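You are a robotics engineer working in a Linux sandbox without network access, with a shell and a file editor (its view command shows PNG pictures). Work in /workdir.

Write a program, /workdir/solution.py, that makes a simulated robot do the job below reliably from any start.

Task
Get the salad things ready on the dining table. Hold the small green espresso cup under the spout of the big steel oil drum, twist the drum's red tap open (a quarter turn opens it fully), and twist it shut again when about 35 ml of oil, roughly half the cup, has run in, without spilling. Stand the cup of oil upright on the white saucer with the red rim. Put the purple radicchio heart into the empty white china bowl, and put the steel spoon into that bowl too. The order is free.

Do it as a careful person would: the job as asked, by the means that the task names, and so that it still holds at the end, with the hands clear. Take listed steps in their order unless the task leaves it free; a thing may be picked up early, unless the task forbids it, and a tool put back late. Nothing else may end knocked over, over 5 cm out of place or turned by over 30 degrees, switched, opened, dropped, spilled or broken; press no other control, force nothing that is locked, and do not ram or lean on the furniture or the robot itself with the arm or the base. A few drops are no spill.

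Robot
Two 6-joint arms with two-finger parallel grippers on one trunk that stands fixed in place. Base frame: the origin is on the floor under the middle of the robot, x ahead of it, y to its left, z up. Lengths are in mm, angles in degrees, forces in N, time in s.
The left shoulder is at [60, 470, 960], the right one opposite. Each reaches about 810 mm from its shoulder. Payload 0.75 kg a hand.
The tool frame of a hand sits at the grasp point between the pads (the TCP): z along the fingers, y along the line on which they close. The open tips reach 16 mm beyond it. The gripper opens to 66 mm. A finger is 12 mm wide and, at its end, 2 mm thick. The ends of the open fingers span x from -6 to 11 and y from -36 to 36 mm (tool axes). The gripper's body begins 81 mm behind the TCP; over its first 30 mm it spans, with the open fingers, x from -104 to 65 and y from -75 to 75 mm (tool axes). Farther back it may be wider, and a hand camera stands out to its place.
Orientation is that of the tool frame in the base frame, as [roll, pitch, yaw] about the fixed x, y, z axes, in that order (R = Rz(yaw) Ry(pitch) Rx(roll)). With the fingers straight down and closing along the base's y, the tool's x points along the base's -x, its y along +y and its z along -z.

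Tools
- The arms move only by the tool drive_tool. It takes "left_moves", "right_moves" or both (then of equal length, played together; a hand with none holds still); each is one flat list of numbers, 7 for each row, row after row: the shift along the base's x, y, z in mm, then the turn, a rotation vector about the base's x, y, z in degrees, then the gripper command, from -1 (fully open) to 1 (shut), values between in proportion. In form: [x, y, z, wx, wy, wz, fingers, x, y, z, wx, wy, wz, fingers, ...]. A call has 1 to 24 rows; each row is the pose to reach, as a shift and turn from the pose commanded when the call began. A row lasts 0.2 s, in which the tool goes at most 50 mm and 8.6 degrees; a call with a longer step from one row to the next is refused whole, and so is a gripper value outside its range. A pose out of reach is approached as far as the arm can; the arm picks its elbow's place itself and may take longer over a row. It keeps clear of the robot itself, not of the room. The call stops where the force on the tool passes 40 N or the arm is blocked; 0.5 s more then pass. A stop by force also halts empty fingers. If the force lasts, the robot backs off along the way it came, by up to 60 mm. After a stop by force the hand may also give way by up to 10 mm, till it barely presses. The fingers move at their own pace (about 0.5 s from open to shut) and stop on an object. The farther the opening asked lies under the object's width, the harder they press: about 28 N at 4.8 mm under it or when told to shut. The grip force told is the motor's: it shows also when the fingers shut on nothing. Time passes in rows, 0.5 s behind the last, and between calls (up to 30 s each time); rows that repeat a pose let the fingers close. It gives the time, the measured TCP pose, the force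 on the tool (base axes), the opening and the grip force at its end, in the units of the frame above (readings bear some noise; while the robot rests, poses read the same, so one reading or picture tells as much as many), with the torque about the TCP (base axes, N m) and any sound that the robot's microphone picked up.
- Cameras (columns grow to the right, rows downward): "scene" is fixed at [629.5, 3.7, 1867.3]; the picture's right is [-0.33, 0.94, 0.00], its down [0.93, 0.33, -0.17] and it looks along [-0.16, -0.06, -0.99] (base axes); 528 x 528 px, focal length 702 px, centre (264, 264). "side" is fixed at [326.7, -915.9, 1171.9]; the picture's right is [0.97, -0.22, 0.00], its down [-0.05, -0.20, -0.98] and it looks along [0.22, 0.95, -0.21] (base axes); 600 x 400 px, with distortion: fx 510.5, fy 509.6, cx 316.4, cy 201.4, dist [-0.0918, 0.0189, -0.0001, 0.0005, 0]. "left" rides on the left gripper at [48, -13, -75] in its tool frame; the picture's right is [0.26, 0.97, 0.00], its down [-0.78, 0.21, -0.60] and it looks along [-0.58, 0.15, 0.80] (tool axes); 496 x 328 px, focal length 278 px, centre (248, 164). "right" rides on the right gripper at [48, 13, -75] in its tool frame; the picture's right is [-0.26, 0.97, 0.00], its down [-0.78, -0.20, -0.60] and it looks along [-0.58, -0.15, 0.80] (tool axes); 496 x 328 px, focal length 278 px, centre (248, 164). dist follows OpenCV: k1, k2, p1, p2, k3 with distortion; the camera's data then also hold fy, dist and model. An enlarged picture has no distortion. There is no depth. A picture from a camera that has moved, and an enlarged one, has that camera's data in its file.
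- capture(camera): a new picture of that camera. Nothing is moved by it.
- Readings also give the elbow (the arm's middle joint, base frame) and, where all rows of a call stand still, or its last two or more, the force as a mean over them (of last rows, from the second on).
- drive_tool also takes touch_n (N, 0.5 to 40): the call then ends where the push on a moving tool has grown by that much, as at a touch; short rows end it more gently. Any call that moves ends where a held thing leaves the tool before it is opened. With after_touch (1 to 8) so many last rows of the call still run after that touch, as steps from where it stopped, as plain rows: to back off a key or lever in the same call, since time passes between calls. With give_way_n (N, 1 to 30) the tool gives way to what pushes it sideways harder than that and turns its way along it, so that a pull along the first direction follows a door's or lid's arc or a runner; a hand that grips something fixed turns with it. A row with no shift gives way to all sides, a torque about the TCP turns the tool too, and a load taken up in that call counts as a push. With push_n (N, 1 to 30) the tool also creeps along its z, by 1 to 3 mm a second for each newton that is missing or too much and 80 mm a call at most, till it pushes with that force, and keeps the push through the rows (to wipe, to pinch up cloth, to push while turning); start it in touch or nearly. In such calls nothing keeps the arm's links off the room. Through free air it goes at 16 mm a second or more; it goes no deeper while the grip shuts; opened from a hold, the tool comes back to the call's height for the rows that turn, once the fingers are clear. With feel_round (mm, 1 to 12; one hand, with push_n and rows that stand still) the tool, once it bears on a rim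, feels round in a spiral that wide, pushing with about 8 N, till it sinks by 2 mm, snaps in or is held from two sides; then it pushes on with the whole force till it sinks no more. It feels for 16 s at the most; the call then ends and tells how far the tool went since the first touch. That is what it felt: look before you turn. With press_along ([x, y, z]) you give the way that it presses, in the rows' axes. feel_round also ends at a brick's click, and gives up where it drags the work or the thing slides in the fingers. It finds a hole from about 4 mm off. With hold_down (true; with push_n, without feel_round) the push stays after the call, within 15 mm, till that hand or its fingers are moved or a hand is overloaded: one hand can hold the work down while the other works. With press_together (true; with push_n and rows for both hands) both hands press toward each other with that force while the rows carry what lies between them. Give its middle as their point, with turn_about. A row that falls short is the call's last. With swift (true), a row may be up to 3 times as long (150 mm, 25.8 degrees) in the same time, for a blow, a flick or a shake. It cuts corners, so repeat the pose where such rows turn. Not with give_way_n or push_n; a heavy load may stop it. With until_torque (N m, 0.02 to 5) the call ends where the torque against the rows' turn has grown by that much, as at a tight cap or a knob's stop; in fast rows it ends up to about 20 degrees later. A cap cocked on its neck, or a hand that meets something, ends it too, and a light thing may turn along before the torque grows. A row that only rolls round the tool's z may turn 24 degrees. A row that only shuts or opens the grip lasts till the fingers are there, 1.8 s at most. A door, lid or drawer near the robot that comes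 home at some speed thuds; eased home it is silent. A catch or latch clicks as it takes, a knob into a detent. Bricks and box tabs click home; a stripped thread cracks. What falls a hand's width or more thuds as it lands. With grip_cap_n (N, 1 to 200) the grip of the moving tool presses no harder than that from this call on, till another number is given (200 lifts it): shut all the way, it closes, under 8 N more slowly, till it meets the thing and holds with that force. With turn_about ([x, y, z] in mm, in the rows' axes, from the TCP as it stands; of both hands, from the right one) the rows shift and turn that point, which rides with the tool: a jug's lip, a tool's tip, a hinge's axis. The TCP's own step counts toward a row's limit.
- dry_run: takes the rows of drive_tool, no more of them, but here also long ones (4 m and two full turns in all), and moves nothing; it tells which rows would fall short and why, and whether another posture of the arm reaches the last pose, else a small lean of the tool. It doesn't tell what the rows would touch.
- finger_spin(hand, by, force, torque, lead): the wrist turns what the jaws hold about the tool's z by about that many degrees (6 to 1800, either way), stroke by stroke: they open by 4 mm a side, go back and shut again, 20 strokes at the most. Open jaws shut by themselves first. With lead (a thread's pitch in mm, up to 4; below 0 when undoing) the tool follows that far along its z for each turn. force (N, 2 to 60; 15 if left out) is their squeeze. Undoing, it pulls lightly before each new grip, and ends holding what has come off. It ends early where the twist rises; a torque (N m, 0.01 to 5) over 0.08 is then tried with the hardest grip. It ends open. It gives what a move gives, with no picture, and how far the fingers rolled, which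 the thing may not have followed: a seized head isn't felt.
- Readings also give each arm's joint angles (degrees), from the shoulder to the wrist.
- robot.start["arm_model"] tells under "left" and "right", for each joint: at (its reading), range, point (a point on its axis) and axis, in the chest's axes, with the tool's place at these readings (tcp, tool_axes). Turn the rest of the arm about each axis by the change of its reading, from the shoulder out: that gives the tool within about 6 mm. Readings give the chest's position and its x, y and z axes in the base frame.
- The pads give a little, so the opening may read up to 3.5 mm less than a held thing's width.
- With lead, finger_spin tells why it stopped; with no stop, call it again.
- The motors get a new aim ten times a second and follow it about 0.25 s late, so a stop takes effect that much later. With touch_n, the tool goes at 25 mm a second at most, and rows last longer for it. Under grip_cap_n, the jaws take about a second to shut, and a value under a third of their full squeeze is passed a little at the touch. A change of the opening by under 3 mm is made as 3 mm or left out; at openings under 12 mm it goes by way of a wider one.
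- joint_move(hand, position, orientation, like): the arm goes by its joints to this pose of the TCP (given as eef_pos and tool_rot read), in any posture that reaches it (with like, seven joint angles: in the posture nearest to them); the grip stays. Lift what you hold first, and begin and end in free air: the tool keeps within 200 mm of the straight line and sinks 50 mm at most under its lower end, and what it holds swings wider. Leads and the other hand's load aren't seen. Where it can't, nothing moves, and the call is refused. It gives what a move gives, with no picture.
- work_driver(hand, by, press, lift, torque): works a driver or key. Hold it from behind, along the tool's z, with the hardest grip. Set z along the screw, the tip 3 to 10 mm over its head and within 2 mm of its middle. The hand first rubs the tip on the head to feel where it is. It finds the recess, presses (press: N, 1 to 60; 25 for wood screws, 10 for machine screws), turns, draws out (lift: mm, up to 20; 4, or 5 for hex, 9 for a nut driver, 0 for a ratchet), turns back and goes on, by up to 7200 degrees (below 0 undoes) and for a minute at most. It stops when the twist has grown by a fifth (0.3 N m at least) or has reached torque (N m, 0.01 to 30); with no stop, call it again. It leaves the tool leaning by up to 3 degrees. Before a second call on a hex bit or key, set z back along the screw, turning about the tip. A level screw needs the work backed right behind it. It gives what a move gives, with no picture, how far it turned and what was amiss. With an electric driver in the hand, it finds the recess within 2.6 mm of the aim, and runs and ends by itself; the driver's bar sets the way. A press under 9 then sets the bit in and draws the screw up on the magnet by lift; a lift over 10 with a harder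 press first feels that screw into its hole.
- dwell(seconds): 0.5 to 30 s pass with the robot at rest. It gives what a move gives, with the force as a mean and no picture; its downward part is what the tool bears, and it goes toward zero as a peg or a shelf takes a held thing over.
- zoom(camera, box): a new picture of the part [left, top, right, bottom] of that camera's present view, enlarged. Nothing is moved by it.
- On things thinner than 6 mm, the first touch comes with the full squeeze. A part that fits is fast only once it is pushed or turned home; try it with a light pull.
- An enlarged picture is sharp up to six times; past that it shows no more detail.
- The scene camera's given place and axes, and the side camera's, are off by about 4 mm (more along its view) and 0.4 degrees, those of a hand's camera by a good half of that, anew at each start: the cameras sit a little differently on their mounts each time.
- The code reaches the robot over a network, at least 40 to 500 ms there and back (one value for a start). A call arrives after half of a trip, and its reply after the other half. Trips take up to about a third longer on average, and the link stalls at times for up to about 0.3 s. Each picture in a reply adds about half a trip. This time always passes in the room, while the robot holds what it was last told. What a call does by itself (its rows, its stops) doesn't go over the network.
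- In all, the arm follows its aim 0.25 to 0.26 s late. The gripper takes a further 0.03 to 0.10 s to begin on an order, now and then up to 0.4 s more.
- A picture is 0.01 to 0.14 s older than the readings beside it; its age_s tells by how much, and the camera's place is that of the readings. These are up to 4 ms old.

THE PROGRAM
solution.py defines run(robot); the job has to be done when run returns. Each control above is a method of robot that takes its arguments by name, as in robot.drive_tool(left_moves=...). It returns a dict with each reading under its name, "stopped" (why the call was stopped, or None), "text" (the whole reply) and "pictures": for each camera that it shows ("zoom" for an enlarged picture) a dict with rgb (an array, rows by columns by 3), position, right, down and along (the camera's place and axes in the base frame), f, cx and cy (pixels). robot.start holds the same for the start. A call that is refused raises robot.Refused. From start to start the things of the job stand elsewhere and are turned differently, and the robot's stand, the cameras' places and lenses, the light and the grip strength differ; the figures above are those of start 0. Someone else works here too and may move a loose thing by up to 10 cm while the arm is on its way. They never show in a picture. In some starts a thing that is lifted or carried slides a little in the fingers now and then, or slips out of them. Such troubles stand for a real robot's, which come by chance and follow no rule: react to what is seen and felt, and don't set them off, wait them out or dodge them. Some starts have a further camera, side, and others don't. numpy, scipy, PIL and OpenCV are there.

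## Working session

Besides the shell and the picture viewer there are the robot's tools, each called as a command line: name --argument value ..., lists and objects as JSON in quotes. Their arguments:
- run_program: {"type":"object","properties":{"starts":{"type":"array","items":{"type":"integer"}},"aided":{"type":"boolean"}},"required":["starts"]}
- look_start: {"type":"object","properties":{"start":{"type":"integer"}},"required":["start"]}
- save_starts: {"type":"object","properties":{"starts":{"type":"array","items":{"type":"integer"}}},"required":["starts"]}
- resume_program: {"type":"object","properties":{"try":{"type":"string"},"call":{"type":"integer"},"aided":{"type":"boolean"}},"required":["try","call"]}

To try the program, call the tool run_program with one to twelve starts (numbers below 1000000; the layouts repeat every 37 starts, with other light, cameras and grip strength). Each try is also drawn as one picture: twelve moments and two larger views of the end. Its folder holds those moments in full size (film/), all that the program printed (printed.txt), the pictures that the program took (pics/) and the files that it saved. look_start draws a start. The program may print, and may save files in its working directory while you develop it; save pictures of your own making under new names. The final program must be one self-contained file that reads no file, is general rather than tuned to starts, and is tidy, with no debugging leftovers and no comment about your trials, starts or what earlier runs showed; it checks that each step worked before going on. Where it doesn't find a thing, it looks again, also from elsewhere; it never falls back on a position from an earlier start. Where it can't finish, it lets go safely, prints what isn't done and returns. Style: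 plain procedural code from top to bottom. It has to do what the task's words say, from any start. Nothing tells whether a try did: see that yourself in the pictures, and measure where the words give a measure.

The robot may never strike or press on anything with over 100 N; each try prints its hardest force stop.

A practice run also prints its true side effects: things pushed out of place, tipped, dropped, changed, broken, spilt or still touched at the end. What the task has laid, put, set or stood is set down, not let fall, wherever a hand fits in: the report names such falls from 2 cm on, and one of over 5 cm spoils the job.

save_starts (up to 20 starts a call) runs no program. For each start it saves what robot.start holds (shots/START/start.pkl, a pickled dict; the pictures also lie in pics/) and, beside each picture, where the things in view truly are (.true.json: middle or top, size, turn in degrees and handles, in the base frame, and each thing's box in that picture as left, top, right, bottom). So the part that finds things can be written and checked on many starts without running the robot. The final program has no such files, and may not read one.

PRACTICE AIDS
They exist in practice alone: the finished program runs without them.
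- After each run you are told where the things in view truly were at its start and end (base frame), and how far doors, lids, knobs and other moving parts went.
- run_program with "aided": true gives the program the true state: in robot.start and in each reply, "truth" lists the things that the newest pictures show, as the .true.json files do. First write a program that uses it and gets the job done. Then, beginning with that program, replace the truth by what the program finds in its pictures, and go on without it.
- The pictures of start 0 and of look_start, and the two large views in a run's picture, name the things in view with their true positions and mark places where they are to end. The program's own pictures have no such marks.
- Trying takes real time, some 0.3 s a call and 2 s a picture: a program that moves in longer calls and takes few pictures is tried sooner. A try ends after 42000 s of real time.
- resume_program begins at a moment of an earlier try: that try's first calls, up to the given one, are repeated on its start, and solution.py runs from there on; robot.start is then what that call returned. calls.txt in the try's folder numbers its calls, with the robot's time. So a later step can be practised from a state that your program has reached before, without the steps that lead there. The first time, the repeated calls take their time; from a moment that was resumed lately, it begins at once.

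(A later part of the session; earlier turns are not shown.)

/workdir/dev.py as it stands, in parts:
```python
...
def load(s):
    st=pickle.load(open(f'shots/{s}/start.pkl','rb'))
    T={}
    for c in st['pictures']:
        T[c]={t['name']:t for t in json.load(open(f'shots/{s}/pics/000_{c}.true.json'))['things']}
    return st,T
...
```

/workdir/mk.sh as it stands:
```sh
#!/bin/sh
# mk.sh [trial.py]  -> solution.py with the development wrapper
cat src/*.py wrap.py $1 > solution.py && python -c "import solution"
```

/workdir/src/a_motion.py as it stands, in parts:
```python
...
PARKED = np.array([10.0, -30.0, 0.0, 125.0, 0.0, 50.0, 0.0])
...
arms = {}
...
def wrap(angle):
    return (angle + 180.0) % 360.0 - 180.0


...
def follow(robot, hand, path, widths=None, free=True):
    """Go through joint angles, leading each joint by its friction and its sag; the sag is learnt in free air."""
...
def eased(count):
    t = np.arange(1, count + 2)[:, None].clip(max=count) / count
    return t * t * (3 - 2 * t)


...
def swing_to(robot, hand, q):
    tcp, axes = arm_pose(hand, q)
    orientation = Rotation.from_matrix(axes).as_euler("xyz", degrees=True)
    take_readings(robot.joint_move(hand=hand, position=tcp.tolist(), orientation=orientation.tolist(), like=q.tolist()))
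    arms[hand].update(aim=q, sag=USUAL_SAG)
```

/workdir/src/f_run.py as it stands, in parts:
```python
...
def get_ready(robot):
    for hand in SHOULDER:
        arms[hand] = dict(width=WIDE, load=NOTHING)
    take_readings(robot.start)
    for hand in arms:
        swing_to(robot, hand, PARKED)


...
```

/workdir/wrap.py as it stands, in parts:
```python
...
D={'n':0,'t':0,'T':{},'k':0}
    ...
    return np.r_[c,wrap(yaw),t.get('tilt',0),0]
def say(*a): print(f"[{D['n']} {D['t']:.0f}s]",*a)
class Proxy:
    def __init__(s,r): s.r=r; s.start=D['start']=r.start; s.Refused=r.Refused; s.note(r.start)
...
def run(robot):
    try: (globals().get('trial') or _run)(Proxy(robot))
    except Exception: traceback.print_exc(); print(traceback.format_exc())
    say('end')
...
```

```bash
cd /workdir; grep -v "^  File\|^    \|^Trace" runs/024_start3/printed.txt | cut -c1-215 | sed -n '8,140p'
```

```text
[16 18s]   r 20 at [ 493.8 -119.5  914.9] [50. 73. -0.] err [-0.4 -0.5  0.6] rot 0.1 gap 66.1 q [ 38.  32.  73.   4.  58. -15.] F [-11. -10.  -0.] sag [1.4 0.6] 
[17 20s]   r 5 at [ 499.9 -113.8  870.3] [50. 73. -1.] err [1.5 0.  0.5] rot 0.3 gap 66.1 q [ 38.  37.  73.   4.  53. -15.] F [2. 2. 6.] sag [1.5 0.3] 
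[18 20s] near spoon [568.4 -35.6 795.1  50.8   2.9  -1.3] q0.93 true [557. -47. 799.  50.   0.] err [11.4 11.4 -3.9]
[19 23s]   r 9 at [563.6 -41.6 835.6] [53. 70.  3.] err [-0.5 -0.5 -3. ] rot 0.5 gap 35.3 q [ 39.  64.  29.   5.  68. -13.] F [-25. -20.   0.] sag [1.7 0.1] 
[20 25s]   r 6 at [564.  -40.6 810.5] [54. 70.  3.] err [-0.1  0.5 -1.1] rot 0.2 gap 35.3 q [ 39.  65.  31.   6.  64. -13.] F [2. 2. 4.] sag [1.7 0.1] 
[21 27s]   r 7 at [564.9 -40.4 809.5] [53. 70.  3.] err [0.9 0.2 7. ] rot 0.3 gap 35.3 q [ 39.  65.  32.   6.  63. -13.] F [ 0. -1. 13.] sag [1.7 0.1] 
[22 30s]   r 9 at [565.8 -39.9 809.4] [53. 69.  3.] err [ 1.8  0.7 12.9] rot 0.8 gap 35.0 q [ 39.  65.  32.   6.  63. -13.] F [ 4.  3. 17.] sag [1.7 0.1] 
[23 31s]   r 2 at [565.9 -39.6 809.5] [53. 69.  3.] err [0.1 0.3 0.1] rot 0.2 gap 35.3 q [ 39.  65.  32.   6.  62. -13.] F [18. 14. 11.] sag [1.7 0.1] 
[23 31s] touch True
[24 34s] grip spoon True 3.8 bias [14.3  5.2  3.5]
[25 36s]   r 6 at [561.4 -50.  862.2] [52. 69.  2.] err [ 0.3 -0.2 -6.1] rot 0.3 gap 3.5 q [ 38.  58.  36.   5.  66. -13.] F [26. 21. -4.] sag [1.7 0.1] 
[27 45s]   r 32 at [ 732.  -205.1  937.8] [ 25.  43. 105.] err [ 0.2 -0.3 -1.3] rot 0.3 gap 3.5 q [21. 54. 39.  5. 40. 98.] F [5. 3. 6.] sag [1.7 0.4] 
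[28 45s] top bowl [ 773.4 -215.8  864.1   -2.6] q0.90 true [ 771. -219.  864.  135.    0.] err [2.4 3.2 0.1]
[29 48s] STOPPED drive_tool stopped in row 11 (right hand): the force on the tool passed its limit at 40 N (the readings are from after the stop); the commanded pose is now the measured one
[29 48s]   r 13 at [ 754.6 -195.9  877.2] [ 24.  43. 105.] err [-2.4 -3.3 16.5] rot 0.5 gap 3.5 q [21. 68. 23.  4. 42. 99.] F [25. 10. -4.] sag [1.7 0.4] STOP
[30 49s] STOPPED drive_tool stopped in row 4 (right hand): the force on the tool passed its limit at 40 N (the readings are from after the stop); the commanded pose is now the measured one
[30 49s]   r 7 at [ 759.2 -191.3  926.7] [ 25.  39. 104.] err [ 2.2  1.3 66. ] rot 3.9 gap 3.5 q [21. 68. 16.  4. 46. 99.] F [-2. -1.  5.] sag [1.7 0.4] STOP
[31 54s] STOPPED drive_tool stopped in row 19 (right hand): the force on the tool passed its limit at 40 N (the readings are from after the stop); the commanded pose is now the measured one
[31 54s]   r 35 at [ 760.  -190.7  914.9] [ 25.  39. 105.] err [ 3.   1.9 54.2] rot 3.9 gap 3.5 q [21. 67. 19.  5. 43. 99.] F [-4. -2. -2.] sag [1.7 0.4] STOP
[33 58s]   r 8 at [ 727.9 -203.5 1002.1] [ 25.  39. 105.] err [ 0.6  2.3 -2.7] rot 0.4 gap 33.6 q [21. 48. 39.  5. 41. 98.] F [32. 13.  2.] sag [1.7 0.4] 
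[35 65s]   r 29 at [ 367.6 -415.6 1069.8] [10. 53. -1.] err [-2.6 -0.3  9.9] rot 1.7 gap 33.6 q [ 10. -32. 125.  -0.  50.  -0.] F [11.  4.  4.] sag [1.1 0.3] 
[36 65s] top bowl [ 773.2 -216.8  864.1   -1.9] q0.82 true [ 771. -219.  864.  135.    0.] err [2.2 2.2 0.1]
[37 65s] in bowl spoon True [ 748.7 -161.3  840.1  293.2   10.3    0.5] {'name': 'spoon', 'centre': [754.0, -181.0, 844.0], 'size': [189.0, 39.0, 18.0], 'yaw': -61.0, 'tilt': 37, 'foot_top_z': [781.0, 907.0], 'handl
[38 65s] top saucer [432.1  57.  803.1  -0.3] q1.00 true [ 432.   53.  803. -125.    0.] err [0.1 4.  0.1]
[39 65s] top cup [536.7 133.4 816.   -0.4] q1.00 true [538.8 126.2 816.  135.    0. ] err [-2.1  7.2  0. ]
[40 65s] top radicchio [672.3 -65.5 816.   18. ] q1.00 true [ 672.  -69.  816. -168.    0.] err [0.3 3.5 0. ]
[42 77s]   r 27 at [600.1 -90.9 877.3] [18. 34. -0.] err [-0.1 -0.9 -5.7] rot 0.7 gap 33.6 q [ 41.  42.  79. -76.  19.  88.] F [-11. -10.   6.] sag [1.4 0.1] 
[43 78s]   r 5 at [618.8 -83.3 839.9] [19. 34.  0.] err [-1.8 -0.2 -3.6] rot 0.7 gap 65.8 q [ 40.  50.  72. -79.  18.  90.] F [-10.  -8.   9.] sag [1.5 0.2] 
[44 78s] near radicchio [656.8 -61.1 813.9  18.    0.   -0. ] q1.02 true [ 672.  -69.  816. -168.    0.] err [-15.2   7.9  -2.1]
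[45 80s]   r 4 at [632.7 -70.7 824.8] [19. 34.  0.] err [-0.4 -1.6 -3.4] rot 0.9 gap 65.8 q [ 40.  55.  65. -71.  18.  82.] F [-13. -13.   7.] sag [1.5 0.1] 
[46 80s] near radicchio [659.6 -61.4 814.7  17.8   0.   -0. ] q1.00 true [ 672.  -69.  816. -168.    0.] err [-12.4   7.6  -1.3]
[47 83s]   r 8 at [655.9 -61.8 815.1] [18. 33. -0.] err [-2.2  0.1 -2.2] rot 0.6 gap 65.8 q [ 39.  61.  54. -60.  20.  70.] F [-15. -15.   8.] sag [1.5 0.1] 
[48 86s] grip radicchio True 56.3 bias [-13.3   4.5  -2.8]
[49 88s]   r 6 at [628.9 -71.1 861.2] [18. 34. -1.] err [-1.5 -0.5 -7.5] rot 0.9 gap 56.3 q [ 40.  50.  66. -62.  20.  73.] F [ 18.  14. -11.] sag [1.5 0.1] 
[51 96s]   r 31 at [ 705.8 -249.2  939.3] [36. 46.  0.] err [-1.3  0.6 -2. ] rot 0.4 gap 56.3 q [ 15.  45.  53.  22.  42. -32.] F [-20.  -3.  -0.] sag [1.5 0.4] 
[52 96s] top bowl [ 773.7 -215.8  864.1   -2.2] q0.88 true [ 771. -219.  864.  135.    0.] err [2.7 3.2 0.1]
[53 100s]   r 13 at [ 733.  -233.3  860. ] [36. 47.  0.] err [ 0.2 -2.2 -2.5] rot 0.5 gap 56.3 q [ 16.  59.  42.  22.  40. -32.] F [-31.  -9.   1.] sag [1.5 0.4] 
[55 104s]   r 8 at [ 708.7 -251.8  934.1] [36. 47. -0.] err [ 0.5 -0.6 -4.9] rot 0.5 gap 66.1 q [ 14.  46.  52.  21.  42. -32.] F [30.  8. -2.] sag [1.5 0.4] 
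[56 110s]   r 24 at [ 368.3 -416.  1069.6] [10. 53. -0.] err [-1.9 -0.7  9.7] rot 1.6 gap 66.1 q [ 10. -31. 125.  -0.  50.   0.] F [11.  2.  3.] sag [0.9 0.2] 
[57 110s] top bowl [ 768.8 -215.4  864.1    1.3] q0.88 true [ 769. -219.  864.  134.    0.] err [-0.2  3.6  0.1]
[58 110s] in bowl radicchio True [ 753.2 -221.7  824.1   28.4   -1.5   16.7] {'name': 'radicchio heart', 'centre': [753.0, -226.0, 820.0], 'size': [60.0, 75.0, 52.0], 'yaw': 121.0, 'tilt': 0, 'foot_top_z': [794.0, 8
[59 110s] top saucer [432.2  57.2 803.2  -1.4] q0.99 true [ 432.   53.  803. -125.    0.] err [0.2 4.2 0.2]
[60 110s] top lever [678.7  75.8 904.  224.1] q1.00 true [ 679.   71.  904. -135.    0.] err [-0.3  4.8 -0. ]
[61 110s] top cup [536.6 133.5 816.1  -0.4] q1.00 true [538.8 126.2 816.  135.    0. ] err [-2.2  7.2  0.1]
[63 118s]   l 25 at [459.2 152.7 891.5] [-13.  30.  -1.] err [ 0.9  0.8 -0.6] rot 0.5 gap 66.1 q [ 50.  21. 118.  69. -34. -45.] F [-6. 11.  3.] sag [1.5 0.5] 
[64 120s]   l 5 at [480.1 145.6 852.7] [-13.  30.  -0.] err [-0.1 -1.1 -0.4] rot 0.4 gap 66.1 q [ 48.  29. 114.  62. -34. -38.] F [-9.  9.  6.] sag [1.5 0.5] 
[65 120s] near cup [535.7 126.9 818.1 141.    2.8   4.1] q0.84 true [538.8 126.2 816.  135.    0. ] err [-3.1  0.7  2.1]
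[66 122s]   l 5 at [511.2 131.8 845.7] [-12.  34.   2.] err [ 0.6 -0.2  0.1] rot 0.6 gap 66.1 q [ 46.  34. 103.  77. -29. -56.] F [-12.  10.   5.] sag [1.6 0.4] 
[67 122s] near cup [537.8 126.4 817.4 141.    2.7   4.8] q0.95 true [538.8 126.2 816.  135.    0. ] err [-1.   0.2  1.4]
[68 124s]   l 8 at [536.5 125.8 830.3] [-12.  35.   2.] err [-0.5 -0.4 -1.3] rot 0.3 gap 66.1 q [ 44.  38.  97.  79. -27. -60.] F [-12.  11.   5.] sag [1.6 0.4] 
[69 127s] grip cup True 52.1 bias [ 3.3 -8.3  0.1]
[70 129s]   l 7 at [538.1 125.6 854.3] [-12.  35.   1.] err [ 0.1  0.  -1.9] rot 0.2 gap 52.1 q [ 44.  35.  97.  86. -26. -67.] F [-1.  1. -9.] sag [1.8 0.3] 
[71 133s]   l 14 at [621.2 105.  852. ] [-31.  34.   2.] err [-2.7  1.  -4.1] rot 1.4 gap 52.1 q [  34.   45.   78.  110.   -3. -111.] F [-8.  7. 10.] sag [1.8 0.8] 
[72 134s]   l 5 at [622.1 104.  838. ] [-32.  35.   2.] err [ 1.  -1.1  0.2] rot 1.2 gap 52.1 q [  33.   47.   77.  135.   -2. -136.] F [-4.  4.  6.] sag [1.9 0.5] 
[73 136s]   l 7 at [622.2 102.8 831.5] [-32.  36.   2.] err [ 0.3 -1.2  1.7] rot 0.3 gap 52.1 q [  33.   48.   77.  132.   -1. -133.] F [-3.  2.  6.] sag [1.9 0.5] 
[74 138s]   l 6 at [622.4 103.  829.7] [-32.  35.   2.] err [ 0.7 -1.   6.2] rot 0.5 gap 52.1 q [  33.   48.   77.  131.   -1. -133.] F [-4.  6. 10.] sag [1.9 0.5] 
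[75 139s]   l 2 at [622.4 102.9 829.7] [-32.  36.   2.] err [ 0.  -0.1  0. ] rot 0.1 gap 52.1 q [  33.   48.   77.  133.   -1. -134.] F [-2.  2.  4.] sag [1.9 0.5] 
[75 139s] touch True
[77 141s] top cup [621.1 107.  816.   -0.7] q0.93 true [623.5 101.  816.  114.    1. ] err [-2.4  6.   0. ]
[78 144s] grip cup True 52.1 bias [ 3.  -5.  -1.1]
[79 146s]   l 4 at [623.3 104.  834.8] [-32.  36.   2.] err [ 0.8  0.8 -2.2] rot 0.2 gap 52.1 q [  33.   47.   77.  137.   -2. -139.] F [ 3. -1. -8.] sag [2.1 0.5] 
[80 148s]   l 11 at [644.8  45.7 834.9] [-35.  36.   1.] err [-4.4  3.8  0. ] rot 1.6 gap 52.1 q [  36.   58.   56.  176.  -12. -175.] F [-22.  17.   4.] sag [1.5 1.1] 
[81 150s]   l 3 at [645.2  45.7 829. ] [-35.  36.   0.] err [-4.   3.8 -2.9] rot 2.0 gap 52.1 q [  36.   58.   55.  176.  -13. -175.] F [-24.  17.   3.] sag [0.9 1.7] 
[82 151s]   l 2 at [646.6  47.4 828.8] [-34.  36.  -1.] err [ 0.6  2.3 -2.1] rot 1.8 gap 52.1 q [  36.   58.   55.  172.  -13. -171.] F [ 11. -10.   3.] sag [0.9 1.9] 
[83 152s]   l 2 at [647.5  48.4 829.1] [-33.  36.  -2.] err [-0.   1.7 -1.8] rot 1.7 gap 52.1 q [  36.   58.   55.  169.  -13. -166.] F [ 13. -11.   2.] sag [0.9 2. ] 
[84 153s]   l 2 at [648.5  49.6 829.2] [-33.  36.  -3.] err [ 0.2  1.8 -1.7] rot 1.6 gap 52.1 q [  36.   58.   55.  167.  -13. -162.] F [-8.  5.  2.] sag [0.9 2.2] 
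[85 154s]   l 2 at [650.6  52.1 829.4] [-32.  36.  -4.] err [ 1.4  3.  -1.5] rot 1.6 gap 52.1 q [  36.   58.   55.  163.  -13. -157.] F [-5.  6.  3.] sag [0.9 2.3] 
[86 157s]   swivel l [ 1.4  5.  10.4 16.7 23.3 29.6 35.  38.6 40.  40. ] -> 40.0 at [672.7  85.4 830. ] gap 52.1 dq [-2.98, -0.11, 0.0, 0.28, -3.56, 0.21, 4.93] F [ 15. -14.  -3.] tap -0.0 [679.0, 71.0, 902.0]
[87 157s] top cup [672.2  89.4 819.    0. ] q0.87 true [673.8  82.7 817.  122.    5. ] err [-1.6  6.7  2. ]
[87 157s] cup offset 10.7
[88 160s]   swivel l [ -1.4  -5.  -10.4 -16.7 -23.3 -29.6 -35.  -38.6 -40.  -40. ] -> -34.6 at [653.3  56.8 830.2] gap 52.1 dq [3.05, -0.06, 0.0, 0.15, -4.92, -0.31, 6.45] F [ 11. -10.  -5.] tap -0.0 [679.0, 71.0, 9
[89 162s]   l 7 at [655.7  58.7 830. ] [-29.  34.  -7.] err [2.4 1.9 7.8] rot 1.9 gap 52.1 q [  36.   58.   56.  148.  -12. -138.] F [-2.  3.  6.] sag [0.9 2.3] 
[90 164s]   l 10 at [657.6  59.8 829.5] [-28.  34.  -7.] err [ 4.3  3.  13.3] rot 2.4 gap 52.1 q [  36.   59.   56.  146.  -12. -135.] F [-10.  11.  11.] sag [0.9 2.3] 
[91 166s]   l 2 at [659.2  62.2 829.7] [-27.  33.  -7.] err [1.6 2.4 0.2] rot 1.7 gap 52.1 q [  36.   59.   56.  140.  -12. -128.] F [ 1. -4.  2.] sag [0.9 2.3] 
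[91 166s] touch True
[93 169s]   l 7 at [632.5  80.5 893.3] [-26.  33.  -9.] err [3.1 2.7 2.8] rot 2.1 gap 66.1 q [  37.   45.   69.  135.  -13. -121.] F [ 15. -14. -10.] sag [0.9 2.3] 
[95 176s]   l 38 at [ 525.4  277.5 1006.1] [-3. 36.  0.] err [ 155.2 -137.8  -53.8] rot 19.7 gap 66.1 q [  31.    5.  110.  121.  -27. -107.] F [14. -8. -2.] sag [1.5 1.7] 
[96 176s] top lever [677.7  75.  904.  224.8] q1.00 true [ 679.   71.  904. -135.    0.] err [-1.3  4.  -0. ]
Not done: the cup is not half full of oil (row 5 steps farther than a row can; nothing moved).
Refused: row 5 steps farther than a row can; nothing moved

During handling of the above exception, another exception occurred:

Refused: row 4 steps farther than a row can; nothing moved
Refused: row 5 steps farther than a row can; nothing moved

During handling of the above exception, another exception occurred:

Refused: row 4 steps farther than a row can; nothing moved

[98 176s] end
```

```bash
cd /workdir; grep -v "^  File\|^    \|^Trace" runs/024_start10/printed.txt | cut -c1-200 | sed -n '14,100p'
```

```text
[22 28s]   r 10 at [500.7   9.8 808.1] [49. 75. -4.] err [-0.2 -0.2 14.1] rot 0.9 gap 35.0 q [47. 67. 27.  0. 71. -6.] F [-20. -23.   9.] sag [0.9 1. ] 
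[23 29s]   r 2 at [500.3   9.4 808.1] [49. 74. -4.] err [-0.4 -0.4 -0. ] rot 0.5 gap 35.0 q [47. 66. 30.  0. 69. -5.] F [26. 27.  4.] sag [0.9 1. ] 
[23 29s] touch True
[24 32s] grip spoon True 3.3 bias [ 3.4 13.8  1.9]
[25 34s]   r 6 at [487.8   1.6 864.7] [49. 75. -4.] err [-1.7 -3.8 -2.6] rot 0.6 gap 3.3 q [48. 58. 33.  0. 74. -6.] F [ 4.  5. -8.] sag [0.9 1. ] 
[26 36s] STOPPED drive_tool stopped in row 4 (right hand): the force on the tool passed its limit at 40 N (the readings are from after the stop); the commanded pose is now the measured one
[26 36s]   r 30 at [488.8   0.2 870.1] [50. 75. -2.] err [-180.9  126.1  -63.3] rot 122.1 gap 3.3 q [47. 58. 34.  1. 74. -5.] F [-6. -7. -0.] sag [0.9 1. ] STOP
[29 49s]   r 55 at [ 669.9 -123.4  928.2] [ 37.  54. 107.] err [ 0.2  2.5 -5.2] rot 0.6 gap 3.3 q [28. 58. 28.  6. 58. 96.] F [4. 2. 4.] sag [1.5 0.4] 
[30 49s] top bowl [ 711.3 -148.6  864.1    0.8] q0.91 true [ 700. -148.  864.  135.    0.] err [11.3 -0.6  0.1]
[31 52s]   r 12 at [ 684.8 -112.2  843.4] [ 37.  54. 107.] err [-1.3 -0.2 -8.8] rot 0.4 gap 0.0 q [28. 71. 18.  7. 55. 96.] F [18. 10.  4.] sag [1.5 0.4] 
[33 56s]   r 8 at [ 664.8 -129.8  916.6] [ 37.  54. 106.] err [ 1.1 -0.9 -5.9] rot 0.6 gap 34.1 q [28. 54. 38.  6. 52. 95.] F [33. 19. -1.] sag [1.5 0.4] 
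[35 63s]   r 28 at [ 369.  -416.5 1069.5] [ 9. 53. -1.] err [-1.2 -1.2  9.6] rot 2.2 gap 34.1 q [ 10. -32. 125.  -1.  49.   1.] F [13.  2.  6.] sag [0.9 0.4] 
[36 63s] top bowl [ 706.8 -140.1  864.1    0.5] q0.89 true [ 698. -139.  864.  143.    0.] err [ 8.8 -1.1  0.1]
[37 63s] in bowl spoon True [ 674.5 -106.4  840.1  312.    22.3   29.9] {'name': 'spoon', 'centre': [664.0, -104.0, 846.0], 'size': [189.0, 39.0, 18.0], 'yaw': -51.0, 'tilt': 33, 'foot_top_z': [786.0,
[38 63s] top saucer [386.3  65.9 803.1  -0.2] q0.98 true [379.  65. 803. -64.   0.] err [7.3 0.9 0.1]
[39 63s] top cup [474.4 201.8 816.1  -0.1] q1.00 true [467.8 197.2 816.  135.    0. ] err [6.6 4.6 0.1]
[40 63s] top radicchio [666.5  34.8 816.   52.8] q1.00 true [ 658.   35.  816. -135.    0.] err [ 8.5 -0.2  0. ]
[42 76s]   r 27 at [583.2 -11.6 871.4] [30. 23. 40.] err [ 0.5 -3.  -9.2] rot 1.0 gap 34.1 q [ 45.  49.  74.  56. -17.  -9.] F [-12. -11.   9.] sag [1.3 0.4] 
[43 78s]   r 5 at [603.3   2.7 838.6] [30. 22. 40.] err [-1.  -1.5 -4.7] rot 0.5 gap 66.0 q [ 45.  57.  64.  57. -16. -11.] F [-15. -11.   8.] sag [1.4 0.7] 
[44 78s] near radicchio [649.4  42.8 811.7  52.9   0.   -0. ] q1.02 true [ 658.   35.  816. -135.    0.] err [-8.6  7.8 -4.3]
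[45 80s]   r 4 at [616.3  23.9 828.9] [31. 22. 40.] err [ 0.6 -1.3 -1.7] rot 0.2 gap 66.0 q [ 45.  64.  53.  74. -14. -28.] F [-13. -11.  10.] sag [1.4 0.8] 
[46 80s] near radicchio [654.9  44.9 813.1  52.8   0.   -0. ] q0.98 true [ 658.   35.  816. -135.    0.] err [-3.1  9.9 -2.9]
[47 81s]   r 8 at [634.2  35.7 828.6] [31. 21. 40.] err [-9.5 -2.6  4.2] rot 0.9 gap 66.0 q [ 45.  70.  41.  95. -13. -51.] F [-10.  -9.  15.] sag [1.4 0.8] 
[48 86s] grip radicchio False 0.0 bias [ 3.4 13.8  1.9]
[50 90s]   r 8 at [586.3   8.5 897.9] [31. 21. 39.] err [-7.8 -2.7 -0.2] rot 0.6 gap 65.8 q [ 46.  49.  69.  67. -15. -22.] F [ 16.  13. -12.] sag [1.4 0.8] 
[52 97s]   r 27 at [ 359.1 -420.3 1073. ] [10. 53. -1.] err [-11.1  -5.   13.1] rot 2.2 gap 65.8 q [  9. -34. 126.   1.  51.  -2.] F [12.  4.  4.] sag [0.8 1.2] 
[53 97s] top radicchio [684.8  53.8 816.   11.8] q1.00 true [ 676.   55.  816. -172.    0.] err [ 8.8 -1.2  0. ]
[55 108s]   r 29 at [589.2  13.7 882. ] [30. 24. 35.] err [-12.6   1.3  -1.7] rot 0.5 gap 65.8 q [ 47.  52.  65.  85. -16. -42.] F [-12. -14.   8.] sag [0.2 1.8] 
[56 109s]   r 6 at [613.9  21.2 841.6] [30. 24. 35.] err [-9.2 -3.1 -4.2] rot 0.7 gap 65.8 q [ 45.  61.  54.  89. -14. -48.] F [-12. -11.  11.] sag [-0.4  2.4] 
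[57 109s] near radicchio [671.2  64.2 815.5  12.2   0.   -0. ] q1.08 true [ 676.   55.  816. -172.    0.] err [-4.8  9.2 -0.5]
[58 111s]   r 5 at [629.6  38.5 827.2] [30. 24. 35.] err [-8.2 -8.6 -8.6] rot 0.5 gap 65.8 q [ 45.  70.  38. 114. -16. -73.] F [-6. -9. 10.] sag [-1.  3.] 
[59 111s] near radicchio [674.2  63.4 818.3  12.4   0.   -0. ] q1.00 true [ 676.   55.  816. -172.    0.] err [-1.8  8.4  2.3]
[60 113s]   r 10 at [628.7  36.2 824.4] [30. 23. 34.] err [-20.6  -7.3  -7.1] rot 1.6 gap 65.1 q [ 45.  70.  41. 105. -15. -65.] F [-8. -6. 11.] sag [-1.  3.] 
[61 118s] grip radicchio False 0.0 bias [ 3.4 13.8  1.9]
[63 122s]   r 8 at [569.7   6.1 849.8] [28. 25. 33.] err [-17.7  -9.1 -45.5] rot 2.6 gap 66.0 q [ 48.  52.  71.  71. -19. -28.] F [ 15.  14. -13.] sag [-1.  3.] 
[65 128s]   r 28 at [ 510.3 -141.6 1170.9] [36. 10. 26.] err [140.1 273.7 111. ] rot 50.5 gap 66.0 q [36.  1. 99.  6. -0. 20.] F [15. 10.  2.] sag [-0.4  2.4] 
[66 128s] top radicchio [684.1  53.5 816.   14.1] q1.00 true [ 675.   55.  816. -172.    0.] err [ 9.1 -1.5  0. ]
[69 134s] STOPPED drive_tool stopped in row 3 (right hand): the force on the tool passed its limit at 40 N (the readings are from after the stop); the commanded pose is now the measured one
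[69 134s]   r 26 at [ 597.     6.1 1283. ] [ 42. -29.  30.] err [ -4.2  -5.9 399.3] rot 55.1 gap 66.0 q [ 41.  43.  39.  -1. -21.  32.] F [1. 2. 2.] sag [-0.4  2.4] STOP
[72 146s]   r 51 at [599.7  13.9 879.1] [30. 24. 37.] err [-1.5  1.9 -4.6] rot 1.0 gap 66.0 q [ 46.  54.  62.  90. -15. -47.] F [-3. -3.  4.] sag [-0.1  2.4] 
[73 148s]   r 5 at [622.2  21.1 843.7] [29. 24. 37.] err [-0.2 -2.9 -2.1] rot 1.3 gap 66.0 q [ 45.  63.  51.  97. -14. -54.] F [-12. -12.  11.] sag [-0.3  3. ] 
[74 148s] near radicchio [669.2  63.9 816.9  14.2   0.   -0. ] q1.02 true [ 675.   55.  816. -172.    0.] err [-5.8  8.9  0.9]
[75 149s]   r 4 at [633.3  39.5 838.4] [29. 24. 37.] err [-2.5 -7.5  1.2] rot 1.7 gap 66.0 q [ 45.  70.  37. 118. -17. -75.] F [-10. -17.  12.] sag [-0.9  3.6] 
[76 149s] near radicchio [673.   63.5 818.8  14.4   0.   -0. ] q1.00 true [ 675.   55.  816. -172.    0.] err [-2.   8.5  2.8]
[77 151s]   r 9 at [633.6  37.  834.3] [29. 23. 38.] err [-14.9  -7.    2.3] rot 3.0 gap 66.0 q [ 45.  70.  38. 113. -16. -69.] F [-11. -14.  12.] sag [-0.9  3.6] 
[78 157s] grip radicchio False 0.0 bias [ 3.4 13.8  1.9]
[80 161s]   r 8 at [588.9  12.8 908.7] [28. 22. 40.] err [-5.8 -1.   3. ] rot 3.2 gap 66.0 q [ 47.  49.  65.  84. -18. -36.] F [ 16.  14. -11.] sag [-0.9  3.6] 
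[82 168s]   r 27 at [ 362.5 -415.3 1092. ] [10. 52.  3.] err [-7.7  0.  32.1] rot 4.4 gap 66.0 q [ 10. -34. 123.  -0.  53.   3.] F [12.  5.  5.] sag [-1.5  3. ] 
[83 168s] top radicchio [684.1  53.5 816.   14.2] q1.00 true [ 675.   55.  816. -172.    0.] err [ 9.1 -1.5  0. ]
[85 175s]   r 29 at [ 521.7 -115.7 1315.8] [38. -7. 34.] err [ -79.5 -127.7  432.1] rot 32.5 gap 66.0 q [37.  5. 78. 39.  1. -5.] F [-14.  -6.  -2.] sag [-2.1  3.6] 
[87 181s]   r 33 at [ 577.5  -60.9 1203.6] [35. -1. 36.] err [-44.9 -84.9 357.8] rot 26.0 gap 66.0 q [40. 21. 73. 44. -7. -8.] F [ 4. -0.  5.] sag [-2.7  4.2] 
[88 181s] near radicchio [654.3  48.9 798.5  14.2   0.    0. ] q0.00 true [ 675.   55.  816. -172.    0.] err [-20.7  -6.1 -17.5]
[90 185s]   r 8 at [ 580.5  -71.6 1388.9] [ 36. -15.  37.] err [ 52.5  24.2 126.7] rot 13.7 gap 66.0 q [  38.   30.   30.  174.  -15. -138.] F [-22. -19. -19.] sag [-2.7  4.2] 
Not done: the radicchio is not in the bowl (row 1 steps farther than a row can; nothing moved).
Refused: row 1 steps farther than a row can; nothing moved

During handling of the above exception, another exception occurred:

Refused: row 1 steps farther than a row can; nothing moved
Refused: row 1 steps farther than a row can; nothing moved

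During handling of the above exception, another exception occurred:

Refused: row 1 steps farther than a row can; nothing moved

[92 185s] end
```

View /workdir/runs/024_start10/film.png

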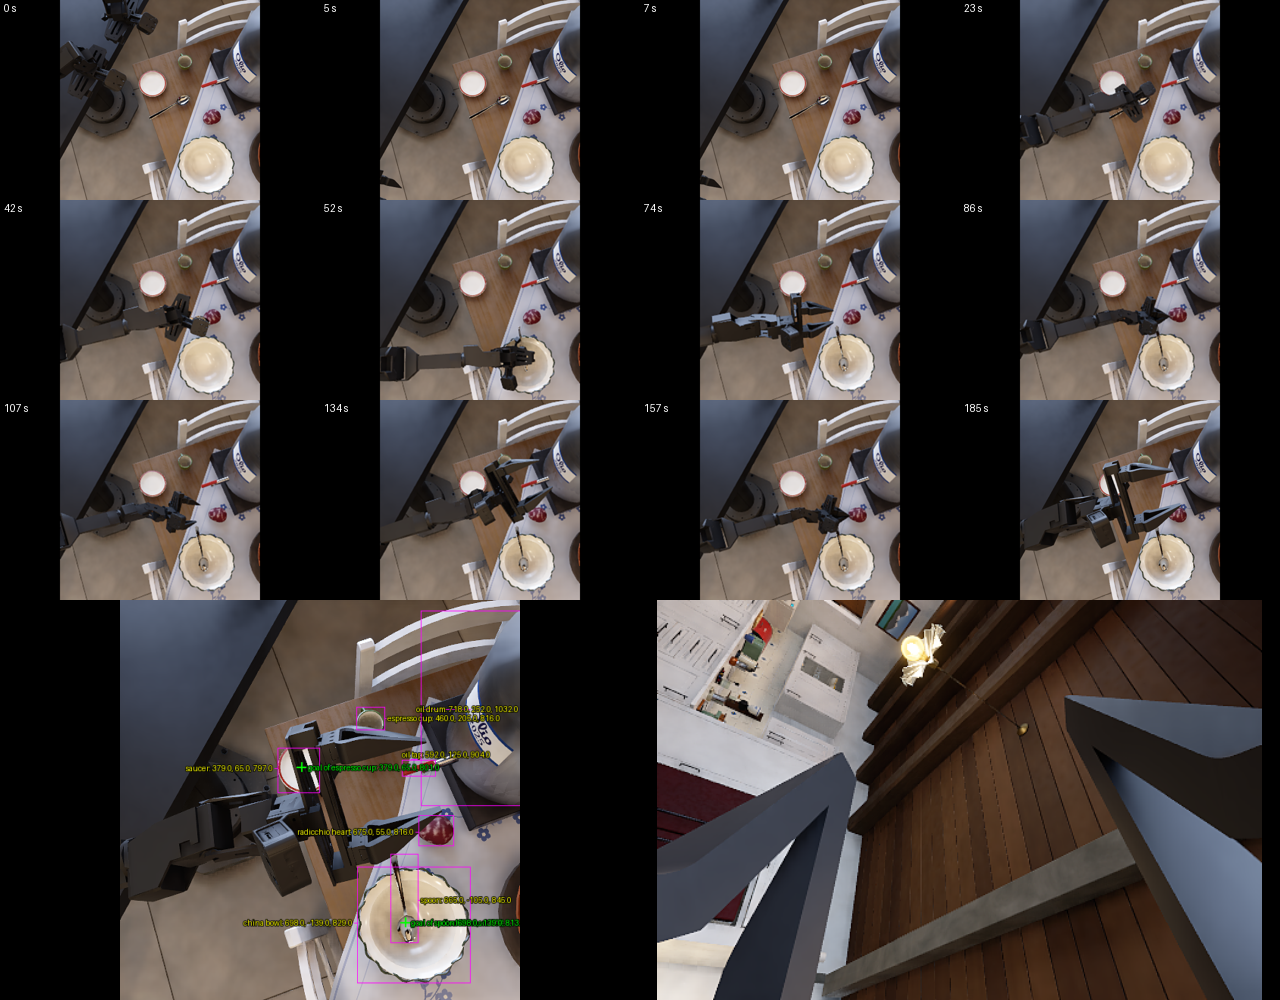

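```bash
cd /workdir
python - <<'E'
import pickle
st=pickle.load(open('shots/1/start.pkl','rb'))
for j in st['arm_model']['right']['joints'] if 'joints' in st['arm_model']['right'] else st['arm_model']['right'].items(): print(j)
E
cat > tr5.py <<'E'
def between(first,last,t,power):
    path=first+t*(last-first)
    if power>1 and first[5]*last[5]<0:
        b=np.sign(path[:,5:6])*np.abs(path[:,5:6])**power; a,c=(np.sign(v)*abs(v)**power for v in (first[5],last[5]))
        path=path+((b-a)/(c-a)-t)*(last[4]-first[4])*[0,0,0,0,1,0,-1]
    return path
def trial(robot):
    get_ready(robot)
    for q0 in ([35,20,0,80,71,-19,-28],[35,20,0,80,135,-13,-121],[30,20,0,80,-60,-30,70]):
        q0=np.array(q0,float)
        for power in (1,2,3):
            for a,b in ((q0,PARKED),(PARKED,q0)):
                swing_to(robot,'right',a)
                n=30; path=between(arms['right']['joints'],b,eased(n),power)
                t0=D['t']; follow(robot,'right',path)
                print('RESULT',q0[4:],power,'to park' if b is PARKED else 'from park',arms['right']['joints'].round(),round(D['t']-t0,1),'|',D['rep']['text'][:260].replace('\n',' ') if np.abs(arms['right']['joints']-b).max()>8 else '')
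E
python - <<'E'
w=open('/workdir/wrap.py').read()
w=w.replace('''def say(*a): print(f"[{D['n']} {D['t']:.0f}s]",*a)''','''def say(*a):
    with open('log.txt','a') as f: print(f"[{D['n']} {D['t']:.0f}s]",*a,file=f)''')
w=w.replace("except Exception: traceback.print_exc(); print(traceback.format_exc())","except Exception: say(traceback.format_exc()); print('CRASH',traceback.format_exc()[-300:])")
open('/workdir/wrap.py','w').write(w)
E
./mk.sh tr5.py
```

```text
('at', [60.15, 13.76, 0.0, 70.6, -0.03, 96.21, 60.15])
('range', [[-175.0, 175.0], [-104.0, 70.0], [0.0, 0.0], [2.0, 178.0], [-175.0, 175.0], [-105.0, 126.0], [-175.0, 175.0]])
('point', [[60.0, -470.0, -48.1], [60.0, -470.0, 0.0], [60.0, -470.0, 0.0], [124.3, -357.9, 277.2], [223.4, -185.3, 296.9], [272.9, -99.0, 306.7], [272.4, -99.9, 202.0]])
('axis', [[0.0, 0.0, 1.0], [-0.8673, 0.4977, 0.0], [0.0, 0.0, 0.0], [-0.8673, 0.4977, 0.0], [0.4953, 0.8631, 0.0983], [-0.8673, 0.4978, -0.0005], [-0.0045, -0.0087, -1.0]])
('slides', [False, False, False, False, False, False, False])
('tcp', [272.1, -100.8, 107.0])
('tool_axes', [[-1.0, 0.0009, 0.0037], [0.0009, 1.0, -0.0088], [-0.0037, -0.0087, -1.0]])
```

run_program --starts '[1]' --aided true

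```text
start 1: the program ran to its end; ended at 184 s after 56 calls; force stops 0; side effects: none; picture: runs/025_start1/film.png
truly, at the start (base frame, mm): espresso cup middle [460.0, 134.0, 816.0], turned 135.0 degrees; saucer middle [354.0, 48.0, 797.0], turned 89.0 degrees; radicchio heart middle [658.0, -35.0, 816.0], turned 135.0 degrees; china bowl middle [700.0, -219.0, 829.0], turned 135.0 degrees; spoon middle [515.0, -81.0, 799.0], turned -72.0 degrees; oil tap middle [592.0, 54.0, 904.0], turned to 0.0 degrees (shut 0.0, open 90.0)
truly, at the end (base frame, mm): espresso cup middle [460.0, 134.0, 816.0], turned 135.0 degrees; saucer middle [354.0, 48.0, 797.0], turned 89.0 degrees; radicchio heart middle [658.0, -35.0, 816.0], turned 135.0 degrees; china bowl middle [700.0, -219.0, 829.0], turned 135.0 degrees; spoon middle [515.0, -81.0, 799.0], turned -72.0 degrees; oil tap middle [592.0, 54.0, 904.0], turned to 0.0 degrees (shut 0.0, open 90.0); oil drum lid middle [743.0, 206.0, 1214.0], turned -45.0 degrees; oil drum middle [718.0, 181.0, 1032.0], turned -45.0 degrees; peach middle [933.0, -76.0, 968.0], turned -130.0 degrees; peach middle [899.0, -109.0, 915.0], turned -85.0 degrees
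truly, parts that move: oil tap turns from 0 (shut) to 90 (open) degrees: 0 at the start, 0 to 0 on the way, 0 at the end
RESULT [ 71. -19. -28.] 1 to park [ 10. -32.  -0. 125.   0.  50.  -0.] 8.1 | 
RESULT [ 71. -19. -28.] 1 from park [ 35.  20.   0.  80.  71. -19. -28.] 8.3 | 
RESULT [ 71. -19. -28.] 2 to park [ 10. -32.  -0. 125.  -0.  50.   0.] 8.2 | 
RESULT [ 71. -19. -28.] 2 from park [ 35.  20.   0.  80.  71. -19. -27.] 8.3 | 
RESULT [ 71. -19. -28.] 3 to park [ 10. -32.  -0. 125.   0.  50.  -0.] 8.2 | 
RESULT [ 71. -19. -28.] 3 from park [ 35.  20.   0.  80.  72. -19. -28.] 8.2 | 
RESULT [ 135.  -13. -121.] 1 to park [ 10. -31.  -0. 125.  -1.  50.   0.] 8.2 | 
RESULT [ 135.  -13. -121.] 1 from park [  35.   20.    0.   80.  134.  -13. -120.] 8.5 | 
RESULT [ 135.  -13. -121.] 2 to park [ 10. -31.  -0. 125.   0.  50.  -0.] 8.6 | 
RESULT [ 135.  -13. -121.] 2 from park [  35.   20.    0.   80.  135.  -13. -121.] 8.6 | 
RESULT [ 135.  -13. -121.] 3 to park [ 10. -32.  -0. 125.   0.  50.  -0.] 9.5 | 
RESULT [ 135.  -13. -121.] 3 from park [  35.   20.    0.   80.  135.  -13. -121.] 9.5 | 
RESULT [-60. -30.  70.] 1 to park [ 10. -32.  -0. 125.  -0.  50.   0.] 8.1 | 
RESULT [-60. -30.  70.] 1 from park [ 30.  20.   0.  80. -61. -30.  71.] 8.5 | 
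RESULT [-60. -30.  70.] 2 to park [ 10. -31.  -0. 125.   0.  50.   0.] 8.1 | 
RESULT [-60. -30.  70.] 2 from park [ 30.  20.   0.  80. -60. -30.  70.] 8.2 | 
RESULT [-60. -30.  70.] 3 to park [ 10. -32.  -0. 125.   0.  50.  -0.] 8.1 | 
RESULT [-60. -30.  70.] 3 from park [ 30.  20.   0.  80. -60. -30.  70.] 8.2 |
```

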